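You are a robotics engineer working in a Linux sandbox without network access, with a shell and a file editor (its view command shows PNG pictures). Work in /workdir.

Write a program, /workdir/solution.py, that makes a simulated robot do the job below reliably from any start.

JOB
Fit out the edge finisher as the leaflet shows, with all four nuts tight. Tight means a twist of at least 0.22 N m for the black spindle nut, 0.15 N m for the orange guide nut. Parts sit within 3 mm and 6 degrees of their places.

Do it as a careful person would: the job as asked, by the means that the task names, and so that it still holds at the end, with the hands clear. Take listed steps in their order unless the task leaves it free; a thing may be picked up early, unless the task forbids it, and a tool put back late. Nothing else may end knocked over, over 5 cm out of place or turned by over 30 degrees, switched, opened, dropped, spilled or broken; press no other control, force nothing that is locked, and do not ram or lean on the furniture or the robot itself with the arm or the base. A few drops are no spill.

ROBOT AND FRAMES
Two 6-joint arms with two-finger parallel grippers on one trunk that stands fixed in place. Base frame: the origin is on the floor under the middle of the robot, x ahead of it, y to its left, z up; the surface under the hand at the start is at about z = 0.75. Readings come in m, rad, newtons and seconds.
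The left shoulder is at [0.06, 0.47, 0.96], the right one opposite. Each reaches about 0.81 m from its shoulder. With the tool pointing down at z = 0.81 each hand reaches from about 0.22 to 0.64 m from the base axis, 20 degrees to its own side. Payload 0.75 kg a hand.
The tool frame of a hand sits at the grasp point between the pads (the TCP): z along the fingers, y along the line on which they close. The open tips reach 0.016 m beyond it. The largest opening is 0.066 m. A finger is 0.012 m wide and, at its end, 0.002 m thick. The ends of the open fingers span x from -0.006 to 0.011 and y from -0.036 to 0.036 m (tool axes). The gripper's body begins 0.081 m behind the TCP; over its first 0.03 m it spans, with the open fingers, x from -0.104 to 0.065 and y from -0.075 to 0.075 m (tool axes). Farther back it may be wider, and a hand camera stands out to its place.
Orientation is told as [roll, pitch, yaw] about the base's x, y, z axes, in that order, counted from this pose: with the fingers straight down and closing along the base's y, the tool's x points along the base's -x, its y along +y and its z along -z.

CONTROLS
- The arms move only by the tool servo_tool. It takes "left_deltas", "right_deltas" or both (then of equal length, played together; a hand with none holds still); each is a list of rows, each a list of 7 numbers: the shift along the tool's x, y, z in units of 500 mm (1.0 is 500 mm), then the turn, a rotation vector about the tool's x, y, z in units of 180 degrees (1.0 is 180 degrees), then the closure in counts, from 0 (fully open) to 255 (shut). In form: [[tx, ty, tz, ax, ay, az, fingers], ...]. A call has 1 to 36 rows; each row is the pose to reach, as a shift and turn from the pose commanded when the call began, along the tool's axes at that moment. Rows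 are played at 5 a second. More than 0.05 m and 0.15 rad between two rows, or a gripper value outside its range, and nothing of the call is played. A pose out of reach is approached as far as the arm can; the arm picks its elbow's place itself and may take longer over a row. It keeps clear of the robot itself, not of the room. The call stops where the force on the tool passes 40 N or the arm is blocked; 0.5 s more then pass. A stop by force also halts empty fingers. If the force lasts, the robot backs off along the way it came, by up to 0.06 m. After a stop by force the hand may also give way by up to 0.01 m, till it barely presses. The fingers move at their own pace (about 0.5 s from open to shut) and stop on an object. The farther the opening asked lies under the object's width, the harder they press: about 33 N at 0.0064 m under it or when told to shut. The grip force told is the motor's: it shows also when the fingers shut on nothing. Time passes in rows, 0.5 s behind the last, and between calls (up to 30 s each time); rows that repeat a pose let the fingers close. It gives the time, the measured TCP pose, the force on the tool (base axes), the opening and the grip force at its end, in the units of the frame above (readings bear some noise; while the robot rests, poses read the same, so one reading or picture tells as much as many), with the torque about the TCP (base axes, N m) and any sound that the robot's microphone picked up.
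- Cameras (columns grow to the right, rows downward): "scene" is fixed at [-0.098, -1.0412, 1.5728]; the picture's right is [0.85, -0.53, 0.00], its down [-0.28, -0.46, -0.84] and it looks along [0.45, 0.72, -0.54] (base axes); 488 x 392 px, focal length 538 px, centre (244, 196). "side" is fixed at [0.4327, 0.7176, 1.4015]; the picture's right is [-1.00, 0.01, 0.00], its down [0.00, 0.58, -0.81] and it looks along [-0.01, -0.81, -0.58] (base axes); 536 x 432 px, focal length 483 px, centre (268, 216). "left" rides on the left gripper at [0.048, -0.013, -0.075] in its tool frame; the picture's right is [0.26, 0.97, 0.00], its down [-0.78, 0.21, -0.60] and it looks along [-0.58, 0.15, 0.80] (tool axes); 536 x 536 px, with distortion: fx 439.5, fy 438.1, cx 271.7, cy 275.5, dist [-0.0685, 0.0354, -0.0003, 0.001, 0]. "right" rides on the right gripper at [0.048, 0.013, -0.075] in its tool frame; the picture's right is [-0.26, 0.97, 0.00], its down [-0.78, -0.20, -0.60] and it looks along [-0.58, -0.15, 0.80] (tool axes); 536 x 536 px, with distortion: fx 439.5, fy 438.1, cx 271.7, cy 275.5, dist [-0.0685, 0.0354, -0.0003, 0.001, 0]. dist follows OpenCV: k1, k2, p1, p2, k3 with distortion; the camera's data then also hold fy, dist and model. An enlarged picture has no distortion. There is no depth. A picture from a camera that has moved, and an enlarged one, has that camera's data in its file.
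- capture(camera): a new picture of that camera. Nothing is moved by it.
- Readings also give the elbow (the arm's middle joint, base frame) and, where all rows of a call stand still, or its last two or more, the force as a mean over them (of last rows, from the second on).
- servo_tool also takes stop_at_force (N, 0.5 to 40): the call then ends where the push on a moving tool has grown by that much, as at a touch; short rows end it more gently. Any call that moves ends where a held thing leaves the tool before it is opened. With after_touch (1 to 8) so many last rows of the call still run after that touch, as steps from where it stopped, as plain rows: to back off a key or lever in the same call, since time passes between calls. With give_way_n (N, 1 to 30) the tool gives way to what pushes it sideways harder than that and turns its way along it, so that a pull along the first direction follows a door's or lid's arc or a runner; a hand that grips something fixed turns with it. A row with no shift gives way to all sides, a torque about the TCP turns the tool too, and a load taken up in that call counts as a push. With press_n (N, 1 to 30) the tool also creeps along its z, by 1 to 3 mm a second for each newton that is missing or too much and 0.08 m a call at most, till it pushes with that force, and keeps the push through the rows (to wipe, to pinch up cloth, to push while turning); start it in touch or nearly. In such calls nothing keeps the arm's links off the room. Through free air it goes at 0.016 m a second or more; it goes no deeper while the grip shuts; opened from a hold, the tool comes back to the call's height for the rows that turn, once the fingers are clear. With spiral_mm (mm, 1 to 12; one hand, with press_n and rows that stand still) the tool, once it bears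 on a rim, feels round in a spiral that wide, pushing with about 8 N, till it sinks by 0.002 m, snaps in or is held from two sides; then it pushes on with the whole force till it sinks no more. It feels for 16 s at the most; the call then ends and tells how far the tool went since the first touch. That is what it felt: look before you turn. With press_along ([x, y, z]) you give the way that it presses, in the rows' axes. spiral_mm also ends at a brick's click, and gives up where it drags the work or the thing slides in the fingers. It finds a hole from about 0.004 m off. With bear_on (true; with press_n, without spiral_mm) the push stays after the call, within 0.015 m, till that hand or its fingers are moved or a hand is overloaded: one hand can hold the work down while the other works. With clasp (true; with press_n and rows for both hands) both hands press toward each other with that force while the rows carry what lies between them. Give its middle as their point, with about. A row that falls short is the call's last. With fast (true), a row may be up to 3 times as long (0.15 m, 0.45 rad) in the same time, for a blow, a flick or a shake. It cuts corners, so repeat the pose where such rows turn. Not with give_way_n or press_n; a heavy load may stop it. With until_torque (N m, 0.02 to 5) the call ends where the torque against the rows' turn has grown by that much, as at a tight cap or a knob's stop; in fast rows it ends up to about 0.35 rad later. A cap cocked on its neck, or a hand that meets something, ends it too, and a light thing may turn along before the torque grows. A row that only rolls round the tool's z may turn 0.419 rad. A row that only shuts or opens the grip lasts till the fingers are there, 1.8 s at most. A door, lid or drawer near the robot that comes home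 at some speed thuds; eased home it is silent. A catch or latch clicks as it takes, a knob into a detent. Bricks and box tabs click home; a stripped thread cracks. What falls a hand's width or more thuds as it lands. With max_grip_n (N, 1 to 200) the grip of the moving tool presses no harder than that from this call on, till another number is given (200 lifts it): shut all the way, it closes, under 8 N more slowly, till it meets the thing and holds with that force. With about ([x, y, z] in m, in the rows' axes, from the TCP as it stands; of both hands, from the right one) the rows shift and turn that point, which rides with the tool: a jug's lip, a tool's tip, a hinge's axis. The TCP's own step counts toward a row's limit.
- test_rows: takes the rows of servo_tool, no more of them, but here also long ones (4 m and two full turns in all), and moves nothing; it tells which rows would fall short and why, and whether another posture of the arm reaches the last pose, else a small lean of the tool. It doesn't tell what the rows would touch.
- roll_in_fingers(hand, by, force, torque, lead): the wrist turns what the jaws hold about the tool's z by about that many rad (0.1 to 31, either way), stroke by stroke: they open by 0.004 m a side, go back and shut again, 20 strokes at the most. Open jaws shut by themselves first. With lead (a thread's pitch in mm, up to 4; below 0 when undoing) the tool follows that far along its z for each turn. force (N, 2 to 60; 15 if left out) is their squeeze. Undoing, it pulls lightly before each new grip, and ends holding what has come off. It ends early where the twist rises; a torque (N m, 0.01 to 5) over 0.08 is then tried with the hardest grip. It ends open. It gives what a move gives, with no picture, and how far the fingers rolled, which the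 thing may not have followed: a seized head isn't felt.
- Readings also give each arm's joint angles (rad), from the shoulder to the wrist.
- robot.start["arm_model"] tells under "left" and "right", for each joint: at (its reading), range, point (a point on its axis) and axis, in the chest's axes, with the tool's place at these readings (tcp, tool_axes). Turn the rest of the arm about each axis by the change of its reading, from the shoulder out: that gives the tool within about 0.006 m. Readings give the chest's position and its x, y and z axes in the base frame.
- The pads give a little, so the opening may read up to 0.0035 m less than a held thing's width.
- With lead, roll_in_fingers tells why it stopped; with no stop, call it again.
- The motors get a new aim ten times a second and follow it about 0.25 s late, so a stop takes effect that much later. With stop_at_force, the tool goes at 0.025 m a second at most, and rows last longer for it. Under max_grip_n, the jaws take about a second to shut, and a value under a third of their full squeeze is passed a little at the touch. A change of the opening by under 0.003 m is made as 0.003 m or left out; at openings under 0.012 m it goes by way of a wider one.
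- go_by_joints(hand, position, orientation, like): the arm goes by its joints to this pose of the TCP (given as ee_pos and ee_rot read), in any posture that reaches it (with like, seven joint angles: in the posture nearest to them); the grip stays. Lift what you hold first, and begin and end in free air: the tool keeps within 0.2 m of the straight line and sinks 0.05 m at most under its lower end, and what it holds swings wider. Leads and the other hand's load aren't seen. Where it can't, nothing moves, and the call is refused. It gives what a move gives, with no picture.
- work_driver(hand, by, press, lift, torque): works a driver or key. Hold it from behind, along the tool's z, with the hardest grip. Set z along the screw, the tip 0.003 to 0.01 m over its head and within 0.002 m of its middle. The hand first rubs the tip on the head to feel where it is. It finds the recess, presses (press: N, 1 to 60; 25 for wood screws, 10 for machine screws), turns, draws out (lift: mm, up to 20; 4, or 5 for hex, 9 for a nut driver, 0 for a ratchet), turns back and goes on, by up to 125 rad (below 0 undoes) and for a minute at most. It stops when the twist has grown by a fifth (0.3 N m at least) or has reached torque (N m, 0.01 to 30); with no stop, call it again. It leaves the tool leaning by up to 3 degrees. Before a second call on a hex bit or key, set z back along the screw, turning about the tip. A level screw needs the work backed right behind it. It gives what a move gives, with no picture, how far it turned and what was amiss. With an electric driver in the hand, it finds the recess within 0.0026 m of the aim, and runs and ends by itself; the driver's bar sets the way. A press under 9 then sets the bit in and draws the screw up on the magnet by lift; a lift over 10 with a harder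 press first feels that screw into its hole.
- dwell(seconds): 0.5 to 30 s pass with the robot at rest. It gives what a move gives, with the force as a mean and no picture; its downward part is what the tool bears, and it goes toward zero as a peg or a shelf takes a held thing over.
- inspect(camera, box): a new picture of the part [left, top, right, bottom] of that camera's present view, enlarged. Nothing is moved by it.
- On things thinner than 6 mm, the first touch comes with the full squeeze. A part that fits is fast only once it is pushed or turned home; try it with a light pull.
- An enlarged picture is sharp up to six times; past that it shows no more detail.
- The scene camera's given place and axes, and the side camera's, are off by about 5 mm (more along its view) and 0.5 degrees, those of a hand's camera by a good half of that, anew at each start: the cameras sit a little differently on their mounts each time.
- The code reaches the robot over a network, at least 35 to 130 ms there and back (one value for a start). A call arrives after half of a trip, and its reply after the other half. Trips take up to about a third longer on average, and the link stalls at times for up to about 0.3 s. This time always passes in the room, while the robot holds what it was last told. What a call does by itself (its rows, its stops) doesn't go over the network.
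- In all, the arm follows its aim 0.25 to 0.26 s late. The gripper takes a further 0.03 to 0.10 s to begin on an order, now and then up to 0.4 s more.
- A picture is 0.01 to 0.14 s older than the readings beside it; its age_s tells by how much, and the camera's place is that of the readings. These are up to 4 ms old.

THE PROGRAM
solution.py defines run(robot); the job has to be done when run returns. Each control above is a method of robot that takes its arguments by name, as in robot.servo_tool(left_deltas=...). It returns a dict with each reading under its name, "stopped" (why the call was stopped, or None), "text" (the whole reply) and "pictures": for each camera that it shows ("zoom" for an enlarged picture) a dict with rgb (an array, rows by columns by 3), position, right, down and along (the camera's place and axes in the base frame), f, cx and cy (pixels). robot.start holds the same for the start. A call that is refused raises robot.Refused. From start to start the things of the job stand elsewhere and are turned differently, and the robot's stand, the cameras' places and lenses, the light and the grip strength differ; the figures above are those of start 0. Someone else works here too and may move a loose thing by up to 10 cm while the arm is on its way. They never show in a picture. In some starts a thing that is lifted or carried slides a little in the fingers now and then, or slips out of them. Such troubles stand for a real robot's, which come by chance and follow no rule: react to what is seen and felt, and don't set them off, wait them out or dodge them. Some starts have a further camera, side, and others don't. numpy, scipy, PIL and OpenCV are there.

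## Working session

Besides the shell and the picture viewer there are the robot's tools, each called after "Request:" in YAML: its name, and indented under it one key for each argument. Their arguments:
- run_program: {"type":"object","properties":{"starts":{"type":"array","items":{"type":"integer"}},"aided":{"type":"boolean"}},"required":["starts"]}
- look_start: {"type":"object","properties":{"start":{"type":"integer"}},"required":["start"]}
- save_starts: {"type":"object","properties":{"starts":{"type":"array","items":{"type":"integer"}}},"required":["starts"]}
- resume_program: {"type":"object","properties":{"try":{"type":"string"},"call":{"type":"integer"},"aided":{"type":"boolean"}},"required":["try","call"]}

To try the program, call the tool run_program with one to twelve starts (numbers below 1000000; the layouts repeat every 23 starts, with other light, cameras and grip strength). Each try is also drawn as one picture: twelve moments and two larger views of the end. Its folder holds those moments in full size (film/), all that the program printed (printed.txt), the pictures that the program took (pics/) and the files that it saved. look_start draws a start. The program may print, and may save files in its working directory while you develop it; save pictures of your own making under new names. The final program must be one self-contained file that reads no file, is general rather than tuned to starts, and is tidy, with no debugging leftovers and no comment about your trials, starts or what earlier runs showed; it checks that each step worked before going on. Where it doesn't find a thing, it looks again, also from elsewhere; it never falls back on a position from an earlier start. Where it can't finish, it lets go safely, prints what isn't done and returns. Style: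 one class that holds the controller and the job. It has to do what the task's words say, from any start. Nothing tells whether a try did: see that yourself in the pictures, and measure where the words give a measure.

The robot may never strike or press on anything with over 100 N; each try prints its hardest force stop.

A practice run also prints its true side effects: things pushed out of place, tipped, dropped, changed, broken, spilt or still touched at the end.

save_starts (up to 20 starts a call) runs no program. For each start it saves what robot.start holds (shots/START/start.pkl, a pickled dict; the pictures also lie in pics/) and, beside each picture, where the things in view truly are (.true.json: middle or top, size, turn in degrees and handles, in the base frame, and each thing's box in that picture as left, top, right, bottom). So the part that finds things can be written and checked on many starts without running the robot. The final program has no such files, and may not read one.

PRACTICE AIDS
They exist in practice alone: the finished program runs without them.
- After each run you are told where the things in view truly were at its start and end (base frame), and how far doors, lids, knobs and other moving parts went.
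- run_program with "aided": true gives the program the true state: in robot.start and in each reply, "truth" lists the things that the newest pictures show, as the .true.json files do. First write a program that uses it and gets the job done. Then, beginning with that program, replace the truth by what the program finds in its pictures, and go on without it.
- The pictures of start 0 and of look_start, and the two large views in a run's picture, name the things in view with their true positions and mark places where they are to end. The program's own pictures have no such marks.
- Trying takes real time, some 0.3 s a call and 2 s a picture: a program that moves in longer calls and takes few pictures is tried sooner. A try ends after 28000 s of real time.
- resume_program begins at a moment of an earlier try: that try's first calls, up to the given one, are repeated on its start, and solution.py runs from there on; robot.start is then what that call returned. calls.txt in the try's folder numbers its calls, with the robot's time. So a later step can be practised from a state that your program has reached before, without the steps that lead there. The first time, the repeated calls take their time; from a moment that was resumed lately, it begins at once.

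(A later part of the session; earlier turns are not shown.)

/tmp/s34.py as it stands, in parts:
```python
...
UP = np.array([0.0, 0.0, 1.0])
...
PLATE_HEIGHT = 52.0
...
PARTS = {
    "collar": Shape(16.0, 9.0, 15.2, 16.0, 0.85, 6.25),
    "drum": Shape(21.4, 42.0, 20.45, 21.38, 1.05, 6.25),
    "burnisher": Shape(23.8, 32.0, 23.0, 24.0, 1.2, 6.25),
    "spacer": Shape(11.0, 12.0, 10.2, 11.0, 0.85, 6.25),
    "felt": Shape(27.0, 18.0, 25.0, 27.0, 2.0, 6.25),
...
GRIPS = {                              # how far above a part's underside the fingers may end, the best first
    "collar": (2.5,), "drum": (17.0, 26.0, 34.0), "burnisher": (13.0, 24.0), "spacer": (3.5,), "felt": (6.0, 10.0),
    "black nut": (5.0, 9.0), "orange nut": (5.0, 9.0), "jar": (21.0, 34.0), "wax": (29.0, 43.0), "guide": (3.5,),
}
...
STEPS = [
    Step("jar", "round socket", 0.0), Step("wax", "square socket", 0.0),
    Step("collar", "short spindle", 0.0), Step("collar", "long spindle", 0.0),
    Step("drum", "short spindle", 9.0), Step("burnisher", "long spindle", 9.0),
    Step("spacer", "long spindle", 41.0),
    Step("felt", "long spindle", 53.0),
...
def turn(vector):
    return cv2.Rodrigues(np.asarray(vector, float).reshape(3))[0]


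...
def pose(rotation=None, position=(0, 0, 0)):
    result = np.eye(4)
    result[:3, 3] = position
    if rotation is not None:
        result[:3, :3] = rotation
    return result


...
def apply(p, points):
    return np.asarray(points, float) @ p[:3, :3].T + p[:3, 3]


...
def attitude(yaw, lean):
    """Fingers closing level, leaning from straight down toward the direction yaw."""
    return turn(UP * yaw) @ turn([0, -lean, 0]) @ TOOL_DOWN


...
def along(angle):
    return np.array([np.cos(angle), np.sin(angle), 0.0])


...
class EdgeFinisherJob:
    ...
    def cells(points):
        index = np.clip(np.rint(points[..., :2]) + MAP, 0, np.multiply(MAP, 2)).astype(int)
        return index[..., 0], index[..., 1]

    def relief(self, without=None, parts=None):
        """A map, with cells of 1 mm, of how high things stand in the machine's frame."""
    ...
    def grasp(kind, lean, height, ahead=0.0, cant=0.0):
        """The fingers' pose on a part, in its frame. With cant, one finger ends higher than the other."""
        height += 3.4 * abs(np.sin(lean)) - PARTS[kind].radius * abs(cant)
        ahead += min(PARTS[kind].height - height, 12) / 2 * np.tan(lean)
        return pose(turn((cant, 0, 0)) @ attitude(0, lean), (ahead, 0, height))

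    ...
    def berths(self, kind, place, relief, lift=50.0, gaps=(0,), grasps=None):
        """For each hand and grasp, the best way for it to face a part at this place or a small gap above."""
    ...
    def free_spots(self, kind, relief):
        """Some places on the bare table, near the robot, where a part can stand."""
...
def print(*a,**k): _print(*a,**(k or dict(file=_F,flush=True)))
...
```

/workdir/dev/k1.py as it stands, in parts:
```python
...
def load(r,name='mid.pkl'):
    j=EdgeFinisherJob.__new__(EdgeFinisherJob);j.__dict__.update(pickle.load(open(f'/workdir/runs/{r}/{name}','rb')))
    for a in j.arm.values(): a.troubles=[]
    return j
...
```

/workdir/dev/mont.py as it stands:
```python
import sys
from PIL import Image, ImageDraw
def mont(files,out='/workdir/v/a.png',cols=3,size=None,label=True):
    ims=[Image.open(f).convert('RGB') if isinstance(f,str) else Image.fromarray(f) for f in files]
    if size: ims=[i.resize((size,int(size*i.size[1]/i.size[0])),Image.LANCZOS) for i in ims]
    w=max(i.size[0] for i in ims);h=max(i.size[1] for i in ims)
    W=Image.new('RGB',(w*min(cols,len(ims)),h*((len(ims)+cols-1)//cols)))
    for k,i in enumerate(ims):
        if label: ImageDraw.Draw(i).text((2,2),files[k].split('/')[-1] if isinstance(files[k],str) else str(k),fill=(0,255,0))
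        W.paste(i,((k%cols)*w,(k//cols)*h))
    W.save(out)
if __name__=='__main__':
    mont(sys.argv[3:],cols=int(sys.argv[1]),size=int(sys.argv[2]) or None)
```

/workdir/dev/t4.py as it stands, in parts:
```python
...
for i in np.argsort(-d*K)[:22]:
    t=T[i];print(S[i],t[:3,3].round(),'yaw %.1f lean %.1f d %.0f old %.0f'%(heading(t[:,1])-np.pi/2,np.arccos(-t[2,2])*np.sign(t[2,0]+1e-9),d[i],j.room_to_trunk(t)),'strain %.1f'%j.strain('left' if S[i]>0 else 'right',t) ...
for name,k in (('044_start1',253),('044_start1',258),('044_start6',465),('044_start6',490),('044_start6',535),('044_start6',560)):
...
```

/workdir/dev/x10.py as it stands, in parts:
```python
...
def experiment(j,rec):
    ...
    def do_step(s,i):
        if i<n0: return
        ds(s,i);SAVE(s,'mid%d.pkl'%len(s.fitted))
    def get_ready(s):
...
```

```bash
cd /workdir; cat src/35_survey.py; sed -n 175,348p src/20_fit.py
```

```text
    # ---------------------------------------------------------------------------------------- survey

    def survey(self):
        """Look over the table, from more and more places, until every part that is still needed is found. Tells what is not."""
        views = []
        for swing, lean, drop in ((0.0, -0.3, 0), (0.3, -0.1, 30), (-0.3, 0.1, 50)):
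            for hand, arm in self.arm.items():
                self.ask_opening(hand, OPEN)
                for x, y, yaw, more in ((-90, 270, 0.4, 0), (-90, 270, 0, 0), (-90, 150, 0, 0), (0, 270, -1, 0),
                                        (-170, 270, -1.5, 0), (-170, 70, -1.5, 0), (170, 270, -1.5, 0.3)):
                    target = apply(self.machine, (x, arm.side * y, -PLATE_HEIGHT))
                    self.travel(hand, self.viewpoint(hand, target, arm.side * (yaw + swing), lean + more, LOOKOUT_HEIGHT - drop),
                                exactly=False)
                    views.append(self.look(hand))
            missing = self.take_stock(views)
            if not missing:
                break
        return missing

    def overhead(self, view, images, height):
        """Maps, with cells of 2 mm, of what these images hold at a height of the machine's frame; where it shows well."""
        size = (MAP[1] + 1, MAP[0] + 1)
        points = np.dstack([*np.meshgrid(*[np.linspace(-half, half, half // 4 + 1) for half in MAP], indexing="ij"),
                            np.full(np.array(MAP) // 4 + 1, height)])
        relative = inverse(view.camera) @ self.machine
        seen, eye = apply(relative, points), inverse(relative)[:3, 3]
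        steep = eye[2] - height > 0.6 * np.linalg.norm(seen, axis=2)
        coarse = np.dstack([self.pixels(view, seen), steep & ~behind_machine(points, eye)]).astype("f4")
        fine = cv2.warpAffine(coarse, np.float32([[4, 0, 0], [0, 4, 0]]), size)
        clear = cv2.remap((~view.blocked).astype("f4"), fine[..., 0], fine[..., 1], cv2.INTER_LINEAR)
        return [sample(image, fine) for image in images], (clear > 0.99) & (fine[..., 2] > 0.7)

    def tints(self, view):
        """The picture's colours counted from that of the table's wood, or None if too little of it shows."""
        logs = np.log(cv2.GaussianBlur(view.rgb, (0, 0), 0.8) + 8)
        tints = np.dstack([logs.mean(2), logs[..., 0] - logs[..., 1], logs[..., 1] - logs[..., 2]])
        (colours,), shows = self.overhead(view, [tints], -PLATE_HEIGHT)
        near = np.s_[MAP[0] // 2 - 120:MAP[0] // 2 + 75:3, MAP[1] // 2 - 170:MAP[1] // 2 + 170:3]
        colours = colours[near][shows[near]]
        if len(colours) < 200:
            return None
        warmth = colours[:, 1:].sum(1)
        return tints - np.median(colours[np.abs(warmth - np.percentile(warmth, 75)) < 0.15], 0)

    def paint(self, pictures, tint, height):
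        """Maps of how many pictures show this colour at a height, and of how many show the place at all."""
        layers = [self.overhead(view, [agreement(tints, tint)], height) for view, tints in pictures]
        return sum(agrees * shows for (agrees,), shows in layers), sum(shows.astype("f4") for _, shows in layers)

    @staticmethod
    def stencil(kind, yaw):
        """Masks of a part's top and of a band round it."""
        shape = PARTS[kind]
        half = (shape.face + (GUIDE_HALF_LENGTH - shape.radius) * (kind == "guide"), shape.face)
        count = round(half[0] / 2 + 7)
        points = np.abs(lattice((2 * count, 2 * count, 0), 2) @ turn(UP * yaw))[:, :2]
        spot = np.linalg.norm(points, axis=1)
        margin = (points - half).max(1) if kind in ("wax", "guide") else spot - shape.face
        top = (margin < -0.5) & ((spot > shape.mouth + 0.5) | (not shape.mouth) | (kind == "guide"))
        return [mask.reshape(2 * count + 1, -1).astype("f4") for mask in (top, (margin > 3) & (margin < 8))]

    def candidates(self, pictures, kind, ground, count):
        """The places on the table or on the plate where the colours look most like this part's top."""
        agreed, seen = self.paint(pictures, TINTS[kind], ground + PARTS[kind].height)
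        agreed, seen = agreed / np.maximum(seen, 1), np.minimum(seen, 1)
        yaws = np.radians({"guide": np.arange(0, 180, 4), "wax": np.arange(0, 90, 15)}.get(kind, [0]))
        scores = []
        for yaw in yaws:
            inside, around = (cv2.filter2D(agreed, -1, mask) / np.maximum(cv2.filter2D(seen, -1, mask), 0.6 * mask.sum())
                              for mask in self.stencil(kind, yaw))
            scores.append(inside - around)
        cells = lattice(MAP, 2.0).reshape(*seen.shape, 2)
        allowed = (np.abs(cells) < BODY).all(2) == (ground == 0)
        for x, y, radius, _ in SITES.values():
            allowed &= np.linalg.norm(cells - (x, y), axis=2) > radius + 5
        which, scores = np.argmax(scores, 0), np.max(scores, 0) * allowed
        for _ in range(count):
            at = np.unravel_index(scores.argmax(), scores.shape)
            if scores[at] > 0.2:
                yield scores[at], pose(turn(UP * yaws[which[at]]), (*cells[at], ground))
            scores[np.linalg.norm(cells - cells[at], axis=2) < 1.5 * PARTS[kind].radius] = 0

    def showing(self, view, part, camera=None):
        """The share of a part's top that shows to the camera of this view, or would from another place."""
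        shape = PARTS[part.kind]
        spots = [centre for centre, *_ in self.cylinders(part.kind, part.place)]
        rim = np.vstack([arc(spot, 0.9 * shape.face, part.place[2, 3] + shape.height + 1.1, 0, 2 * np.pi, 12)[0] for spot in spots])
        relative = inverse(view.camera if camera is None else camera) @ self.machine
        seen, eye = apply(relative, rim), inverse(relative)[:3, 3]
        others = [other for other in self.fitted + self.loose if other is not part]
        return (self.in_sight(view, seen, self.pixels(view, seen)) & ~behind_machine(rim, eye)
                & ~self.behind_parts(rim, eye, others)).mean()

    def confirm(self, part, views):
        """Fit a part's edges in the pictures that show it best. Corrects its place and tells how well they fit."""
        guesses = [(self.showing(view, part), inverse(view.camera) @ self.machine @ part.place, view) for view in views]
        guesses.sort(key=lambda guess: np.linalg.norm(guess[1][:3, 3]) / 500 - guess[0])
        fits = [(self.fit_part(view, part.kind, guess, self.doubt(part.kind, 4), 5), view)
                for shows, guess, view in guesses[:4] if shows > 0.5]
        fits = sorted(fits, key=lambda pair: -pair[0].share)[:2]
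        if not fits:
            return 0.0
        places = [inverse(self.machine) @ view.camera @ fit.pose for fit, view in fits]
        part.place = pose(turn(UP * heading(places[0][:, 0])), [*np.mean(places, 0)[:2, 3], part.place[2, 3]])
        return np.mean([fit.share for fit, _ in fits])

    @staticmethod
    def doubt(kind, sideways, height=0.05, tilt=0.001):
        """The spread for fitting a part; its turn about the upright shows only if it is not round."""
        return [sideways, sideways, height, tilt, tilt, {"wax": 0.05, "guide": 0.015}.get(kind, 0.0002) * sideways]

    def take_stock(self, views):
        """Find the parts that are not yet fitted and map all else that stands about. Tells what is missing."""
        pictures = [(view, tints) for view in views if (tints := self.tints(view)) is not None]
        missing = [step.kind for step in STEPS[len(self.fitted):]]
        self.loose = []
        for ground in (-PLATE_HEIGHT, 0.0):
            found = []
            for kind in sorted(set(missing)):
                for likeness, place in self.candidates(pictures, kind, ground, missing.count(kind) + 3):
                    part = SimpleNamespace(kind=kind, place=place)
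                    share = self.confirm(part, views)
                    part.score = likeness + 2 * share if share > 0.4 else 0
                    found.append(part)
            for part in sorted(found, key=lambda part: -part.score):
                if part.kind in missing and part.score > 1.45 and all(self.apart(part, other) for other in self.loose):
                    self.loose.append(part)
                    missing.remove(part.kind)
        self.map_clutter(pictures)
        return missing

    def apart(self, part, other):
        return all(np.linalg.norm(a[0] - b[0]) > 0.7 * (a[1] + b[1])
                   for a in self.cylinders(part.kind, part.place) for b in self.cylinders(other.kind, other.place))

    def map_clutter(self, pictures):
        """Whatever is not bare table is taken for a low thing, at the back for a leaning sheet, in front for the drop."""
        wood, _ = self.paint(pictures, WOOD, -PLATE_HEIGHT)
        bench, seen = self.paint(pictures, BENCH, -PLATE_HEIGHT)
        bare, shown = (cv2.warpAffine(mask.astype("u1"), np.float32([[2, 0, 0], [0, 2, 0]]), self.clutter.shape[::-1],
                                      flags=cv2.INTER_NEAREST) for mask in ((wood > 0.7) | (bench > 0.8 * seen), seen > 0))
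        bare[self.footprint(pose(), np.add(BODY, 4))] = 1
        for part in self.loose:
            for centre, radius, *_ in self.cylinders(part.kind, part.place):
                bare[self.footprint(pose(None, (*centre, 0)), radius + 5)] = 1
        _, labels, sizes, _ = cv2.connectedComponentsWithStats(cv2.morphologyEx(bare, cv2.MORPH_CLOSE, disc(4)))
        covered = labels != 1 + sizes[1:, cv2.CC_STAT_AREA].argmax()
        large = cv2.morphologyEx(covered.astype("u1"), cv2.MORPH_OPEN, np.ones((45, 45), "u1"))
        depth = np.zeros(large.shape, "f4")
        for row in range(MAP[0] + 100, len(depth)):
            depth[row] = (depth[row - 1] + 1) * large[row]
        heights = np.maximum(np.where(large, 35, 6 * (covered & shown)), np.minimum(10 * np.ceil(0.21 * depth), 270))
        heights[np.logical_and.accumulate(covered) & (np.arange(len(depth)) < MAP[0] - 200)[:, None]] = 0.5
        self.clutter = (heights - PLATE_HEIGHT).astype("f4")
        x, y = PLATE
        corners = [(x, -y, 0), (x, y, 0), (-x, y, 0), (-x, -y, 0)]
        groups = [[(segment(corners[i], corners[(i + 1) % 4], 40 if i % 2 else 60), 1) for i in range(4)]]
        solids = [None]
        for px, py, radius, height in POSTS.values():
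            foot, first, _, second = cylinder_outline(eye, (px, py), radius - 0.1, 0, height - 1, 4)
            groups.append([(foot, -1), (first, 0), (second, 0)])
            solids.append(((px, py), radius + 2, 0, height + 1))
        *centre, radius, height = ROUND_SOCKET
        groups.append([(edge, -1) for edge in cylinder_outline(eye, centre, radius, 0, height, 18)])
        solids.append((centre, radius + 2, 0, height + 1))
        *centre, half, height = SQUARE_SOCKET
        groups.append([(edge, -1) for edge in box_outline(eye, centre, half, 0, height, 4)[0]])
        solids.append((centre, 1.3 * half + 2, 0, height + 1))
        points, tangents, polarity = gather(sum(groups, []))
        owner = np.concatenate([np.full(sum(len(e[0]) for e, _ in group), i) for i, group in enumerate(groups)])
        shows = np.ones(len(points), bool)
        for i, solid in enumerate(solids):
            if solid:
                shows &= (owner == i) | ~hidden(points, eye, *solid)
        shows &= ~self.behind_parts(points, eye, self.fitted + self.parts_in_hand())
        return points[shows], tangents[shows], polarity[shows]

    def behind_parts(self, points, eye, parts):
        covered = np.zeros(len(points), bool)
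        for part in parts:
            for centre, radius, low, high in self.cylinders(part.kind, part.place):
                covered |= hidden(points, eye, centre, radius + 2, low - 1, high + 1)
        return covered

    def parts_in_hand(self):
        return [SimpleNamespace(kind=arm.held.kind, place=inverse(self.machine) @ self.tip_pose(hand) @ arm.held.pose)
                for hand, arm in self.arm.items() if arm.held]

    @staticmethod
    def cylinders(kind, place):
        """Upright cylinders that together cover a part."""
        radius, height = PARTS[kind][:2]
        spots = np.linspace(-1, 1, 15) * (GUIDE_HALF_LENGTH - 6) if kind == "guide" else [0]
        radius *= {"guide": 1.15, "wax": 1.35}.get(kind, 1)
        return [(apply(place, (x, 0, 0))[:2], radius, place[2, 3], place[2, 3] + height) for x in spots]

    def spot_machine(self, view):
        """Places where the picture shows a plain pale plate of the machine's size, the likeliest first."""
        cell = 4.0
        xs, ys = np.arange(150, 800, cell), np.arange(-450, 450, cell)
        grid = np.stack([*np.meshgrid(xs, ys, indexing="ij"), np.full((len(xs), len(ys)), TABLE + PLATE_HEIGHT)], -1)
        seen = apply(inverse(view.camera), grid)
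        pixels = self.pixels(view, seen)
        red, green, blue = cv2.split(sample(view.rgb, pixels) + 1)
        lit = self.in_sight(view, seen, pixels) & (green > 60)
        if lit.sum() < 2000:
            return
        wood = np.percentile((blue / red)[lit], 15)
        pale = lit * ((blue / red > 1.38 * wood) & (red / green > 0.85)) - 0.7 * (lit & (blue / red < 1.2 * wood))
        a, b = np.meshgrid(*[np.arange(-45, 46) * cell] * 2, indexing="ij")
        yaws, scores = np.radians(np.arange(-30, 31, 3)), []
        for yaw in yaws:
            margin = np.maximum(np.abs(a * np.cos(yaw) + b * np.sin(yaw)) - PLATE[0],
                                np.abs(b * np.cos(yaw) - a * np.sin(yaw)) - PLATE[1])
            inside, band = margin < 0, (margin >= 0) & (margin < 24)
            kernel = inside / inside.sum() - band / band.sum()
            scores.append(cv2.filter2D(pale, -1, kernel, borderType=cv2.BORDER_CONSTANT))
        scores = np.where(grid[..., 0] < REACH + 30, scores, -np.inf)
        for _ in range(3):
            k, i, j = np.unravel_index(scores.argmax(), scores.shape)
            scores[:, np.linalg.norm(grid - grid[i, j], axis=2) < 60] = -np.inf
            yield pose(turn(UP * yaws[k]), grid[i, j])

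    def find_machine(self):
        """Look down from one place after another until the machine's edges fit a picture."""
        for x, y, yaw in ((360, 130, -0.2), (340, 20, 0.0), (430, 250, -0.9), (430, 60, -1.2)):
            for hand, arm in self.arm.items():
                self.follow(hand, [pose(attitude(arm.side * yaw, -0.3), (x, arm.side * y, LOOKOUT_HEIGHT))])
                self.find_fingers(hand)
                view = self.look(hand)
                self.park(hand)
                for guess in self.spot_machine(view):
                    fit = self.search_machine(view, guess)
                    if fit.share > 0.7 and fit.support > 130:
                        found = view.camera @ fit.pose
                        self.machine = pose(turn(UP * heading(found[:, 0])), [*found[:2, 3], TABLE + PLATE_HEIGHT])
                        return
        raise Setback("the machine is not to be seen")

    def search_machine(self, view, machine):
        """Fit the machine in a picture whose camera pose is still some degrees in doubt."""
        guess = inverse(view.camera) @ machine
        smooth = cv2.GaussianBlur(view.channels[..., 0], (0, 0), 3)
        slopes = np.dstack([cv2.Sobel(smooth, cv2.CV_32F, *order) / 8 for order in ((1, 0), (0, 1))])
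        points, tangents, polarity = self.machine_edges(inverse(guess)[:3, 3])
        tilts = np.stack(np.meshgrid(*[np.arange(-0.2, 0.201, 0.01)] * 2, [0]), -1).reshape(-1, 3)
        tilts = Rotation.from_rotvec(tilts).as_matrix()
        starts = []
        for roll in np.arange(-0.15, 0.151, 0.03):
            rolled = pose(turn(UP * roll)) @ guess
            seen, _, normals = self.project_edges(view, rolled, points, tangents)
            seen = seen @ tilts.transpose(0, 2, 1)
            pixels = self.pixels(view, seen)
            drop = -(sample(slopes, pixels) * normals).sum(2) * polarity
            score = (np.tanh(drop / 4) * self.in_sight(view, seen, pixels)).sum(1)
            starts.append((score.max(), pose(tilts[score.argmax()]) @ rolled))
        starts.sort(key=lambda start: -start[0])
        fits = [self.fit_edges(view, self.machine_edges, guess, [50, 50, 50, 0.1, 0.1, 0.1], 16, start)
                for _, start in starts[:5]]
        return max(fits, key=lambda fit: fit.support)

    def calibrate(self):
        """Fit the arms' errors and the machine's place to all pictures of the machine so far."""
        arm_spread = np.r_[[2.0] * 3, [0.012] * 2, 0.02, 0.02, 0.02, 0.04, 0.04, 0.05, [3.0] * 3, [0.007] * 3]
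        prior = 1 / np.r_[arm_spread, arm_spread, 50, 50, 0.5, 0.2] ** 2
        floor = np.diag(np.r_[[0.3] * 3, [0.001] * 3] ** 2)
        for _ in range(3):
            values = np.r_[self.arm["left"].errors, self.arm["right"].errors,
                           0, 0, self.machine[2, 3] - TABLE - PLATE_HEIGHT, 0]
            normal, pull = np.diag(prior), -prior * values
            for sighting in self.sightings:
                arm = self.arm[sighting.hand]
                camera = self.camera_pose(arm, sighting.tool, sighting.angles)
                _, axes, points = self.forward(arm, sighting.angles)
                centre, rotation = self.machine[:3, 3], self.machine[:3, :3]
                turns = [(axis, points[0]) for axis in np.eye(3)[:2]] + list(zip(axes, points))
                rates = [np.r_[axis, 0, 0, 0] for axis in np.eye(3)]
                rates += [np.r_[np.cross(axis, centre - point), axis] for axis, point in turns]
                rates += [np.r_[axis, 0, 0, 0] for axis in camera[:3, :3].T]
                rates += [np.r_[np.cross(axis, centre - camera[:3, 3]), axis] for axis in camera[:3, :3].T]
                rate = np.zeros((len(prior), 6))
                first = 17 * HANDS.index(sighting.hand)
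                rate[first:first + 17], rate[34:] = rates, -np.eye(6)[[0, 1, 2, 5]]
                rate = np.hstack([rate[:, :3] @ rotation, rate[:, 3:] @ rotation]).T
                error = -difference(self.machine, camera @ sighting.fit.pose)
                weight = np.linalg.inv(np.linalg.inv(sighting.fit.information + 1e-6 * np.eye(6)) + floor)
                sighting.misfit = error @ weight @ error
                weight /= 1 + sighting.misfit / 40 if sighting.weighed else 1
                normal += rate.T @ weight @ rate
                pull += rate.T @ weight @ error
            step = np.linalg.solve(normal, pull)
            self.arm["left"].errors += step[:17]
            self.arm["right"].errors += step[17:34]
            self.machine = pose(turn(UP * step[37]) @ self.machine[:3, :3], self.machine[:3, 3] + step[34:37])
        for sighting in self.sightings:
            sighting.weighed = True

    def note_sighting(self, view, fit):
        self.sightings.append(SimpleNamespace(hand=view.hand, tool=view.tool, angles=view.angles, fit=fit, weighed=False))
        self.calibrate()
        view.camera = self.camera_pose(self.arm[view.hand], view.tool, view.angles)

    def viewpoint(self, hand, target, yaw, lean, height):
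        """The fingers' pose at this height from which the camera has the target ahead of their ends."""
        camera = pose(attitude(yaw, lean)) @ inverse(self.arm[hand].tip)
        ray = camera[:3, :3] @ (0, -0.2, 1)
        position = np.asarray(target) + ray * (height + camera[2, 3] - target[2]) / ray[2] - camera[:3, 3]
        return pose(attitude(yaw, lean), position)

    def learn_arm(self, hand):
        """Look at the machine from several postures to learn where the hand truly is."""
        arm = self.arm[hand]
        fingers_found, good = False, 0
        for yaw, lean, height in ((0.5, 0.0, 1010), (0.0, 0.0, 1000), (1.1, 0.1, 1000), (1.65, 0.15, 980), (0.8, -0.2, 975),
                                  (0.4, 0.35, 945), (-0.45, 0.15, 980), (0.75, 0.15, 950), (1.2, 0.35, 960)):
            self.follow(hand, [self.viewpoint(hand, self.machine[:3, 3], -arm.side * yaw, lean, height)])
            fingers_found = fingers_found or self.find_fingers(hand)
            view = self.look(hand)
            if good < 2:
                fit = self.search_machine(view, self.machine)
            else:
                fit = self.fit_edges(view, self.machine_edges, inverse(view.camera) @ self.machine, [8, 8, 8, 0.03, 0.03, 0.03], 16)
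            if fit.share > 0.6 and fit.support > 70:
                self.note_sighting(view, fit)
                good += 1
        self.park(hand)
        if good < 4 or not fingers_found:
            raise Setback(f"the {hand} hand's camera does not make out the machine and the fingers")
```

```bash
cd /workdir; ls runs/055_start61/pics | grep png | sort -n | tail -22 | tr '\n' ' '; python3 dev/mont.py 4 380 $(ls runs/055_start61/pics/*.png | awk -F/ '{print $NF" "$0}' | sort -n | tail -16 | awk '{print $2}' | sed -n '1p;3p;5p;6p;9p;12p;13p;14p')
```

```text
615_left.png 619_right.png 622_right.png 625_right.png 629_right.png 632_right.png 635_right.png 638_right.png 642_left.png 645_left.png 648_left.png 651_left.png 654_left.png 658_left.png 661_left.png 665_right.png 668_right.png 671_right.png 674_right.png 677_right.png 680_right.png 683_right.png 
```

View /workdir/v/a.png

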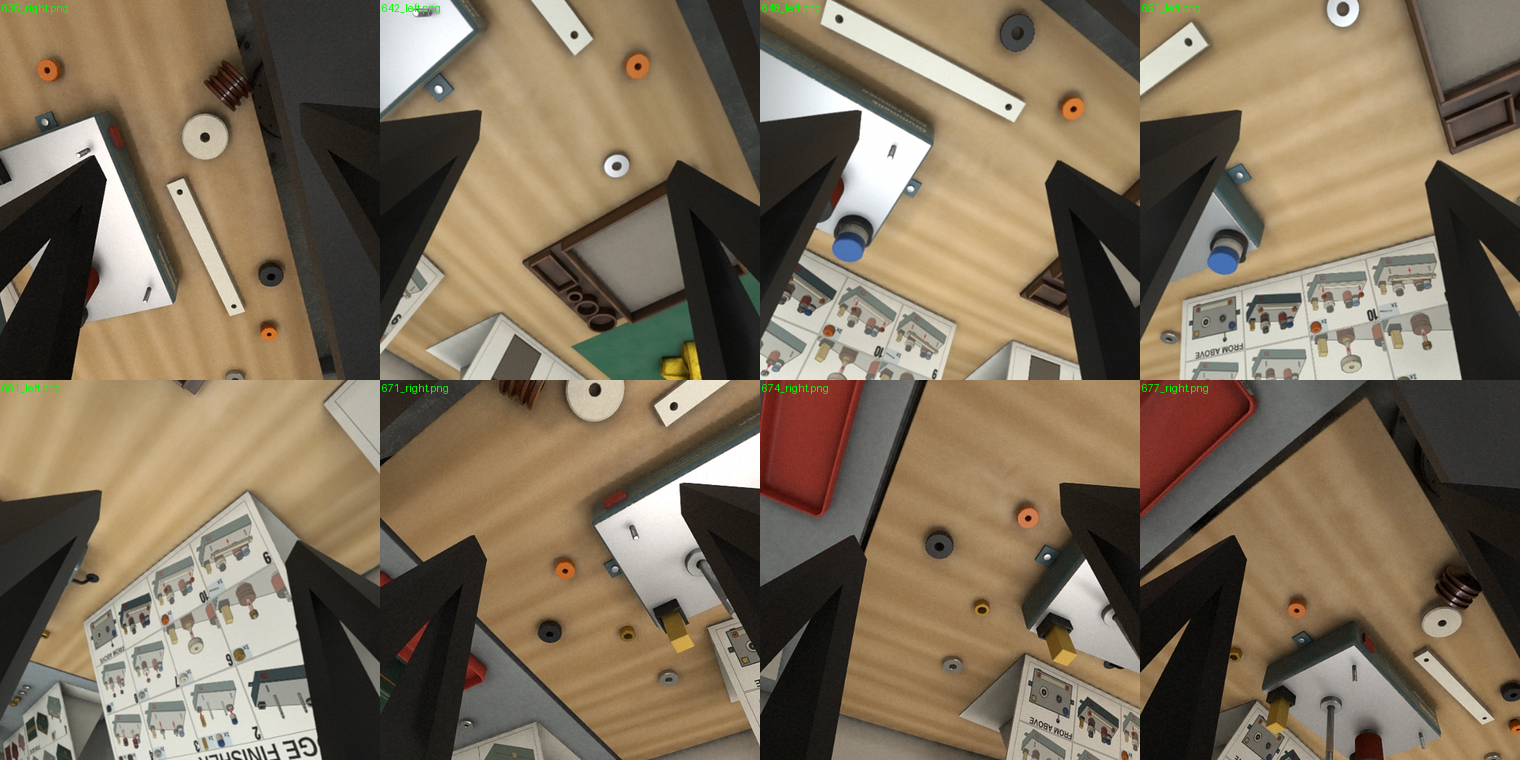

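```bash
cd /workdir; grep -n "RESCUE\|Setback\|STOCK\|now \[" runs/055_start64/o.txt | cut -c1-170; grep -B4 "Setback" runs/055_start64/o.txt | cut -c1-170; grep -h "let go at" runs/055_start*/o.txt | grep "\[ *-\(59\|6[012]\|58\)\.[0-9]* *-\?[0-2]\.[0-9]* " | cut -c1-100
```

```text
5:#117 STOCK missing [] weakest [('burnisher', 2.43), ('orange nut', 2.43), ('orange nut', 2.45)]
118:Setback: there is no room to take the collar to where it is needed.
126:#623 STOCK missing [] weakest [('orange nut', 2.44), ('orange nut', 2.44), ('collar', 2.59)]
127:#623 RESCUE rake collar right at [105. -57.] cost 6.7 lean 1.27 head 1.58 cant 0.00 [  -0. -120.    0.]
150:#754 STOCK missing [] weakest [('orange nut', 2.45), ('orange nut', 2.48), ('black nut', 2.61)]
151:#754   now [array([ 104., -178.])]
#562    sink left 2.0 in 3 F [4.0, 3.0, 1.0] [12.4 49.5 54. ]
#562    let go at [12.4 49.5 54. ] tilt [0.5 0.4] F [4.0, 3.0, 1.0]
#568    gauge d [-0.5 -0.4 -0.2] [ 0.1  0.1 -0. ] share 0.78 at [12.1 49.4 50.8] tilt [0.1 0. ] w 49.8 ([0.507, -0.091, 0.857], 126.0, 0)
SAVED mid9.pkl at call 568
Setback: there is no room to take the collar to where it is needed.
#1094    let go at [-62.   -0.9   0.7] tilt [ 0.7 -0.4] F [4.0, -8.0, 4.0]
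#1178    let go at [-59.4   0.1   1.3] tilt [-1.  1.] F [-2.0, 4.0, 8.0]
#957    let go at [-60.6   0.2   1.6] tilt [ 0.5 -0.7] F [-1.0, 3.0, 2.0]
#1225    let go at [-59.3  -0.3   1.7] tilt [-0.5 -0.8] F [-8.0, 9.0, -1.0]
#1233    let go at [-60.4  -1.1   1.5] tilt [0.3 0.8] F [-5.0, -4.0, 2.0]
#1403    let go at [-59.7  -1.6   0.5] tilt [ 1.2 -0.1] F [-11.0, 10.0, 1.0]
#1061    let go at [-59.5  -1.2   1.6] tilt [ 0.9 -0.8] F [-7.0, 7.0, 1.0]
#1189    let go at [-60.4   1.1   1.7] tilt [ 0.3 -0.4] F [-5.0, 4.0, 0.0]
#1079    let go at [-59.3   0.6   1.2] tilt [0.2 0.3] F [-8.0, -8.0, 4.0]
```

```bash
cd /workdir; cp -r src src_bak_055; cd dev; cat > tp1.py <<'E'
from k1 import *
rng=np.random.default_rng(0)
runs=['055_start%d'%s for s in (58,59,60,62,64,65,66,67,68)]
res={}
for it in range(int(sys.argv[1])):
    kind=['wax','jar','drum','burnisher','black nut','orange nut'][it%6];r,H=PARTS[kind][:2]
    idx=[s.kind for s in STEPS].index(kind)
    j=load(runs[rng.integers(len(runs))],'mid%d.pkl'%idx if idx else 'mid.pkl')
    part=[p for p in j.loose if p.kind==kind][0];rel=j.relief(part)
    free=cv2.distanceTransform((rel<=-PLATE_HEIGHT).astype('u1'),cv2.DIST_L2,5)
    while True:
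        c=part.place[:3,3]+np.r_[rng.normal(0,50,2),r]
        if free[j.cells(c)]>np.hypot(r,H/2)+2: break
    yaw=rng.uniform(0,6.28);t=time.time()
    grasps=[(pose(attitude(0,L),(3*np.sign(L),0,h+3.4*abs(np.sin(L)))),rank) for L in np.r_[np.arange(.4,1.25,.1),-np.arange(.4,1.25,.1)] for rank,h in enumerate(GRIPS[kind])]
    stops=np.min([[w.cost for w in j.berths(kind,s,rel,grasps=grasps)] for s in j.free_spots(kind,rel)],0)
    best=(np.inf,)
    for y in (yaw,yaw+np.pi)[:1+(kind!='jar')]:
        place=pose(turn(UP*y)@turn((0,np.pi/2,0)),c-along(y)*H/2)
        S=j.berths(kind,place,rel,grasps=grasps);k=np.argmin([s.cost for s in S]+stops)
        s=S[k];best=min(best,(s.cost+stops[k],s.cost,stops[k],np.arctan2(s.grasp[0,2],-s.grasp[2,2]),s.grasp[2,3],s.hand[0]))
    res.setdefault(kind,[]).append(best[0])
    if it<18 or not np.isfinite(best[0]): print(kind,apply(j.machine,c)[:2].round(),c[:2].round(),'yaw %.1f'%yaw,[round(float(b),1) if not isinstance(b,str) else b for b in best],'%.1fs'%(time.time()-t))
print({k:(np.isfinite(v).mean().round(2),np.median(v).round(1)) for k,v in res.items()})
E
python3 tp1.py 60
```

```text
wax [ 605. -206.] [ 114. -270.] yaw 0.1 [5.7, 4.0, 1.7, 0.9, 31.7, 'r'] 0.3s
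jar [527. 268.] [-19. 256.] yaw 3.8 [2.2, 2.2, 0.0, -0.8, 23.4, 'l'] 0.6s
drum [377.  83.] [-72. 172.] yaw 5.1 [4.2, 2.1, 2.1, 1.0, 19.9, 'l'] 0.7s
burnisher [ 263. -262.] [-182. -319.] yaw 3.4 [0.9, 0.0, 0.9, 0.7, 15.2, 'r'] 0.6s
black nut [ 341. -145.] [-166. -104.] yaw 0.8 [inf] 0.5s
orange nut [338. 384.] [-53. 321.] yaw 3.9 [inf] 0.6s
wax [316.  -4.] [-133.  -60.] yaw 2.5 [inf] 0.2s
jar [406. 396.] [-93. 333.] yaw 1.5 [4.0, 0.4, 3.6, 1.0, 23.9, 'l'] 0.5s
drum [581. 230.] [ 92. 166.] yaw 0.9 [2.4, 2.4, 0.0, -0.8, 19.4, 'l'] 0.7s
burnisher [ 292. -151.] [-199. -213.] yaw 1.4 [0.9, 0.8, 0.1, -0.8, 15.4, 'l'] 0.6s
black nut [534. 273.] [ 82. 220.] yaw 0.6 [2.3, 0.2, 2.1, 0.9, 7.7, 'l'] 0.7s
orange nut [ 510. -317.] [   3. -276.] yaw 4.2 [4.2, 4.1, 0.0, -0.7, 7.2, 'r'] 0.5s
wax [ 474. -323.] [  26. -233.] yaw 0.7 [6.5, 2.0, 4.6, 1.0, 31.9, 'r'] 0.3s
jar [454. 330.] [-43. 273.] yaw 2.8 [10.2, 5.1, 5.2, 1.1, 24.0, 'l'] 0.5s
drum [391. 137.] [-107.  273.] yaw 6.0 [1.9, 0.1, 1.8, 0.9, 19.7, 'l'] 0.8s
burnisher [ 563. -329.] [ 115. -239.] yaw 4.6 [2.1, 1.3, 0.9, 0.8, 15.4, 'r'] 0.5s
black nut [589. 360.] [135. 307.] yaw 4.6 [1.7, 0.6, 1.1, 0.8, 7.4, 'l'] 0.6s
orange nut [ 484. -154.] [  37. -208.] yaw 0.9 [4.5, 2.1, 2.5, 1.0, 7.9, 'r'] 0.5s
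jar [488. 178.] [ 39. 268.] yaw 5.8 [inf] 0.5s
wax [ 654. -234.] [ 163. -298.] yaw 1.5 [inf] 0.2s
black nut [288. 269.] [-104.  207.] yaw 2.6 [inf] 0.7s
orange nut [ 682. -142.] [ 134. -154.] yaw 5.2 [inf] 0.5s
orange nut [442. 266.] [-46. 204.] yaw 5.5 [inf] 0.6s
jar [587. 152.] [137. 242.] yaw 0.5 [inf] 0.5s
wax [258. -61.] [-190. -118.] yaw 6.2 [inf] 0.2s
jar [304. 216.] [-185.  154.] yaw 2.7 [inf] 0.5s
{'wax': (np.float64(0.7), np.float64(6.0)), 'jar': (np.float64(0.7), np.float64(4.9)), 'drum': (np.float64(1.0), np.float64(1.7)), 'burnisher': (np.float64(1.0), np.float64(1.5)), 'black nut': (np.float64(0.8), np.float64(2.2)), 'orange nut': (np.float64(0.7), np.float64(4.4))}
```

```bash
cd /workdir; grep -h "STOCK" runs/04[4-9]*/o.txt runs/05*/o.txt | sed "s/.*missing \(\[[^]]*\]\) weakest \[(\([^)]*\)).*/\1 \2/" | awk -F', ' '{print $NF, $0}' | sort -n | head -30 | cut -d' ' -f2- | tr '\n' ';'; grep -h "STOCK" runs/04[4-9]*/o.txt runs/05*/o.txt | wc -l; sed -n 120,150p dev/hook.py
```

```text
[] 'guide', 1.57;[] 'wax', 1.58;[] 'guide', 1.59;[] 'wax', 1.59;[] 'wax', 1.59;[] 'wax', 1.59;[] 'wax', 1.61;[] 'wax', 1.63;[] 'wax', 1.63;[] 'guide', 1.64;[] 'wax', 1.66;[] 'orange nut', 1.69;[] 'burnisher', 1.99;[] 'burnisher', 2.03;[] 'burnisher', 2.03;[] 'burnisher', 2.16;[] 'burnisher', 2.19;[] 'burnisher', 2.2;[] 'burnisher', 2.2;[] 'burnisher', 2.2;[] 'collar', 2.2;[] 'orange nut', 2.2;[] 'burnisher', 2.21;[] 'burnisher', 2.21;[] 'burnisher', 2.21;[] 'orange nut', 2.21;[] 'orange nut', 2.21;[] 'burnisher', 2.22;[] 'burnisher', 2.22;[] 'burnisher', 2.22;249
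        rs=getattr(C,name)
        def rescue(s,p,ways):
            w=min(ways,key=lambda w:w.cost) if name=='rake' else ways
            tip=s.machine@(w.place@w.grasp if name=='pinch' else w.tip)
            P(N(s),'RESCUE',name,p.kind,w.hand,'at',p.place[:2,3].round(),'cost %.1f lean %.2f head %.2f cant %.2f'%(w.cost,np.arccos(-tip[2,2]),heading(tip[:,2]),tip[2,1]),w.grasp[:3,3].round(1) if name=='pinch' else w.shift.round())
            rs(s,p,ways)
            P(N(s),'  now',[q.place[:2,3].round() for q in s.loose if q.kind==p.kind])
        setattr(C,name,rescue)
    for name in ('pinch','drag','rake'): wrapr(name)
PICS=True;VERB=False;ERR=[];OVT=[]
```

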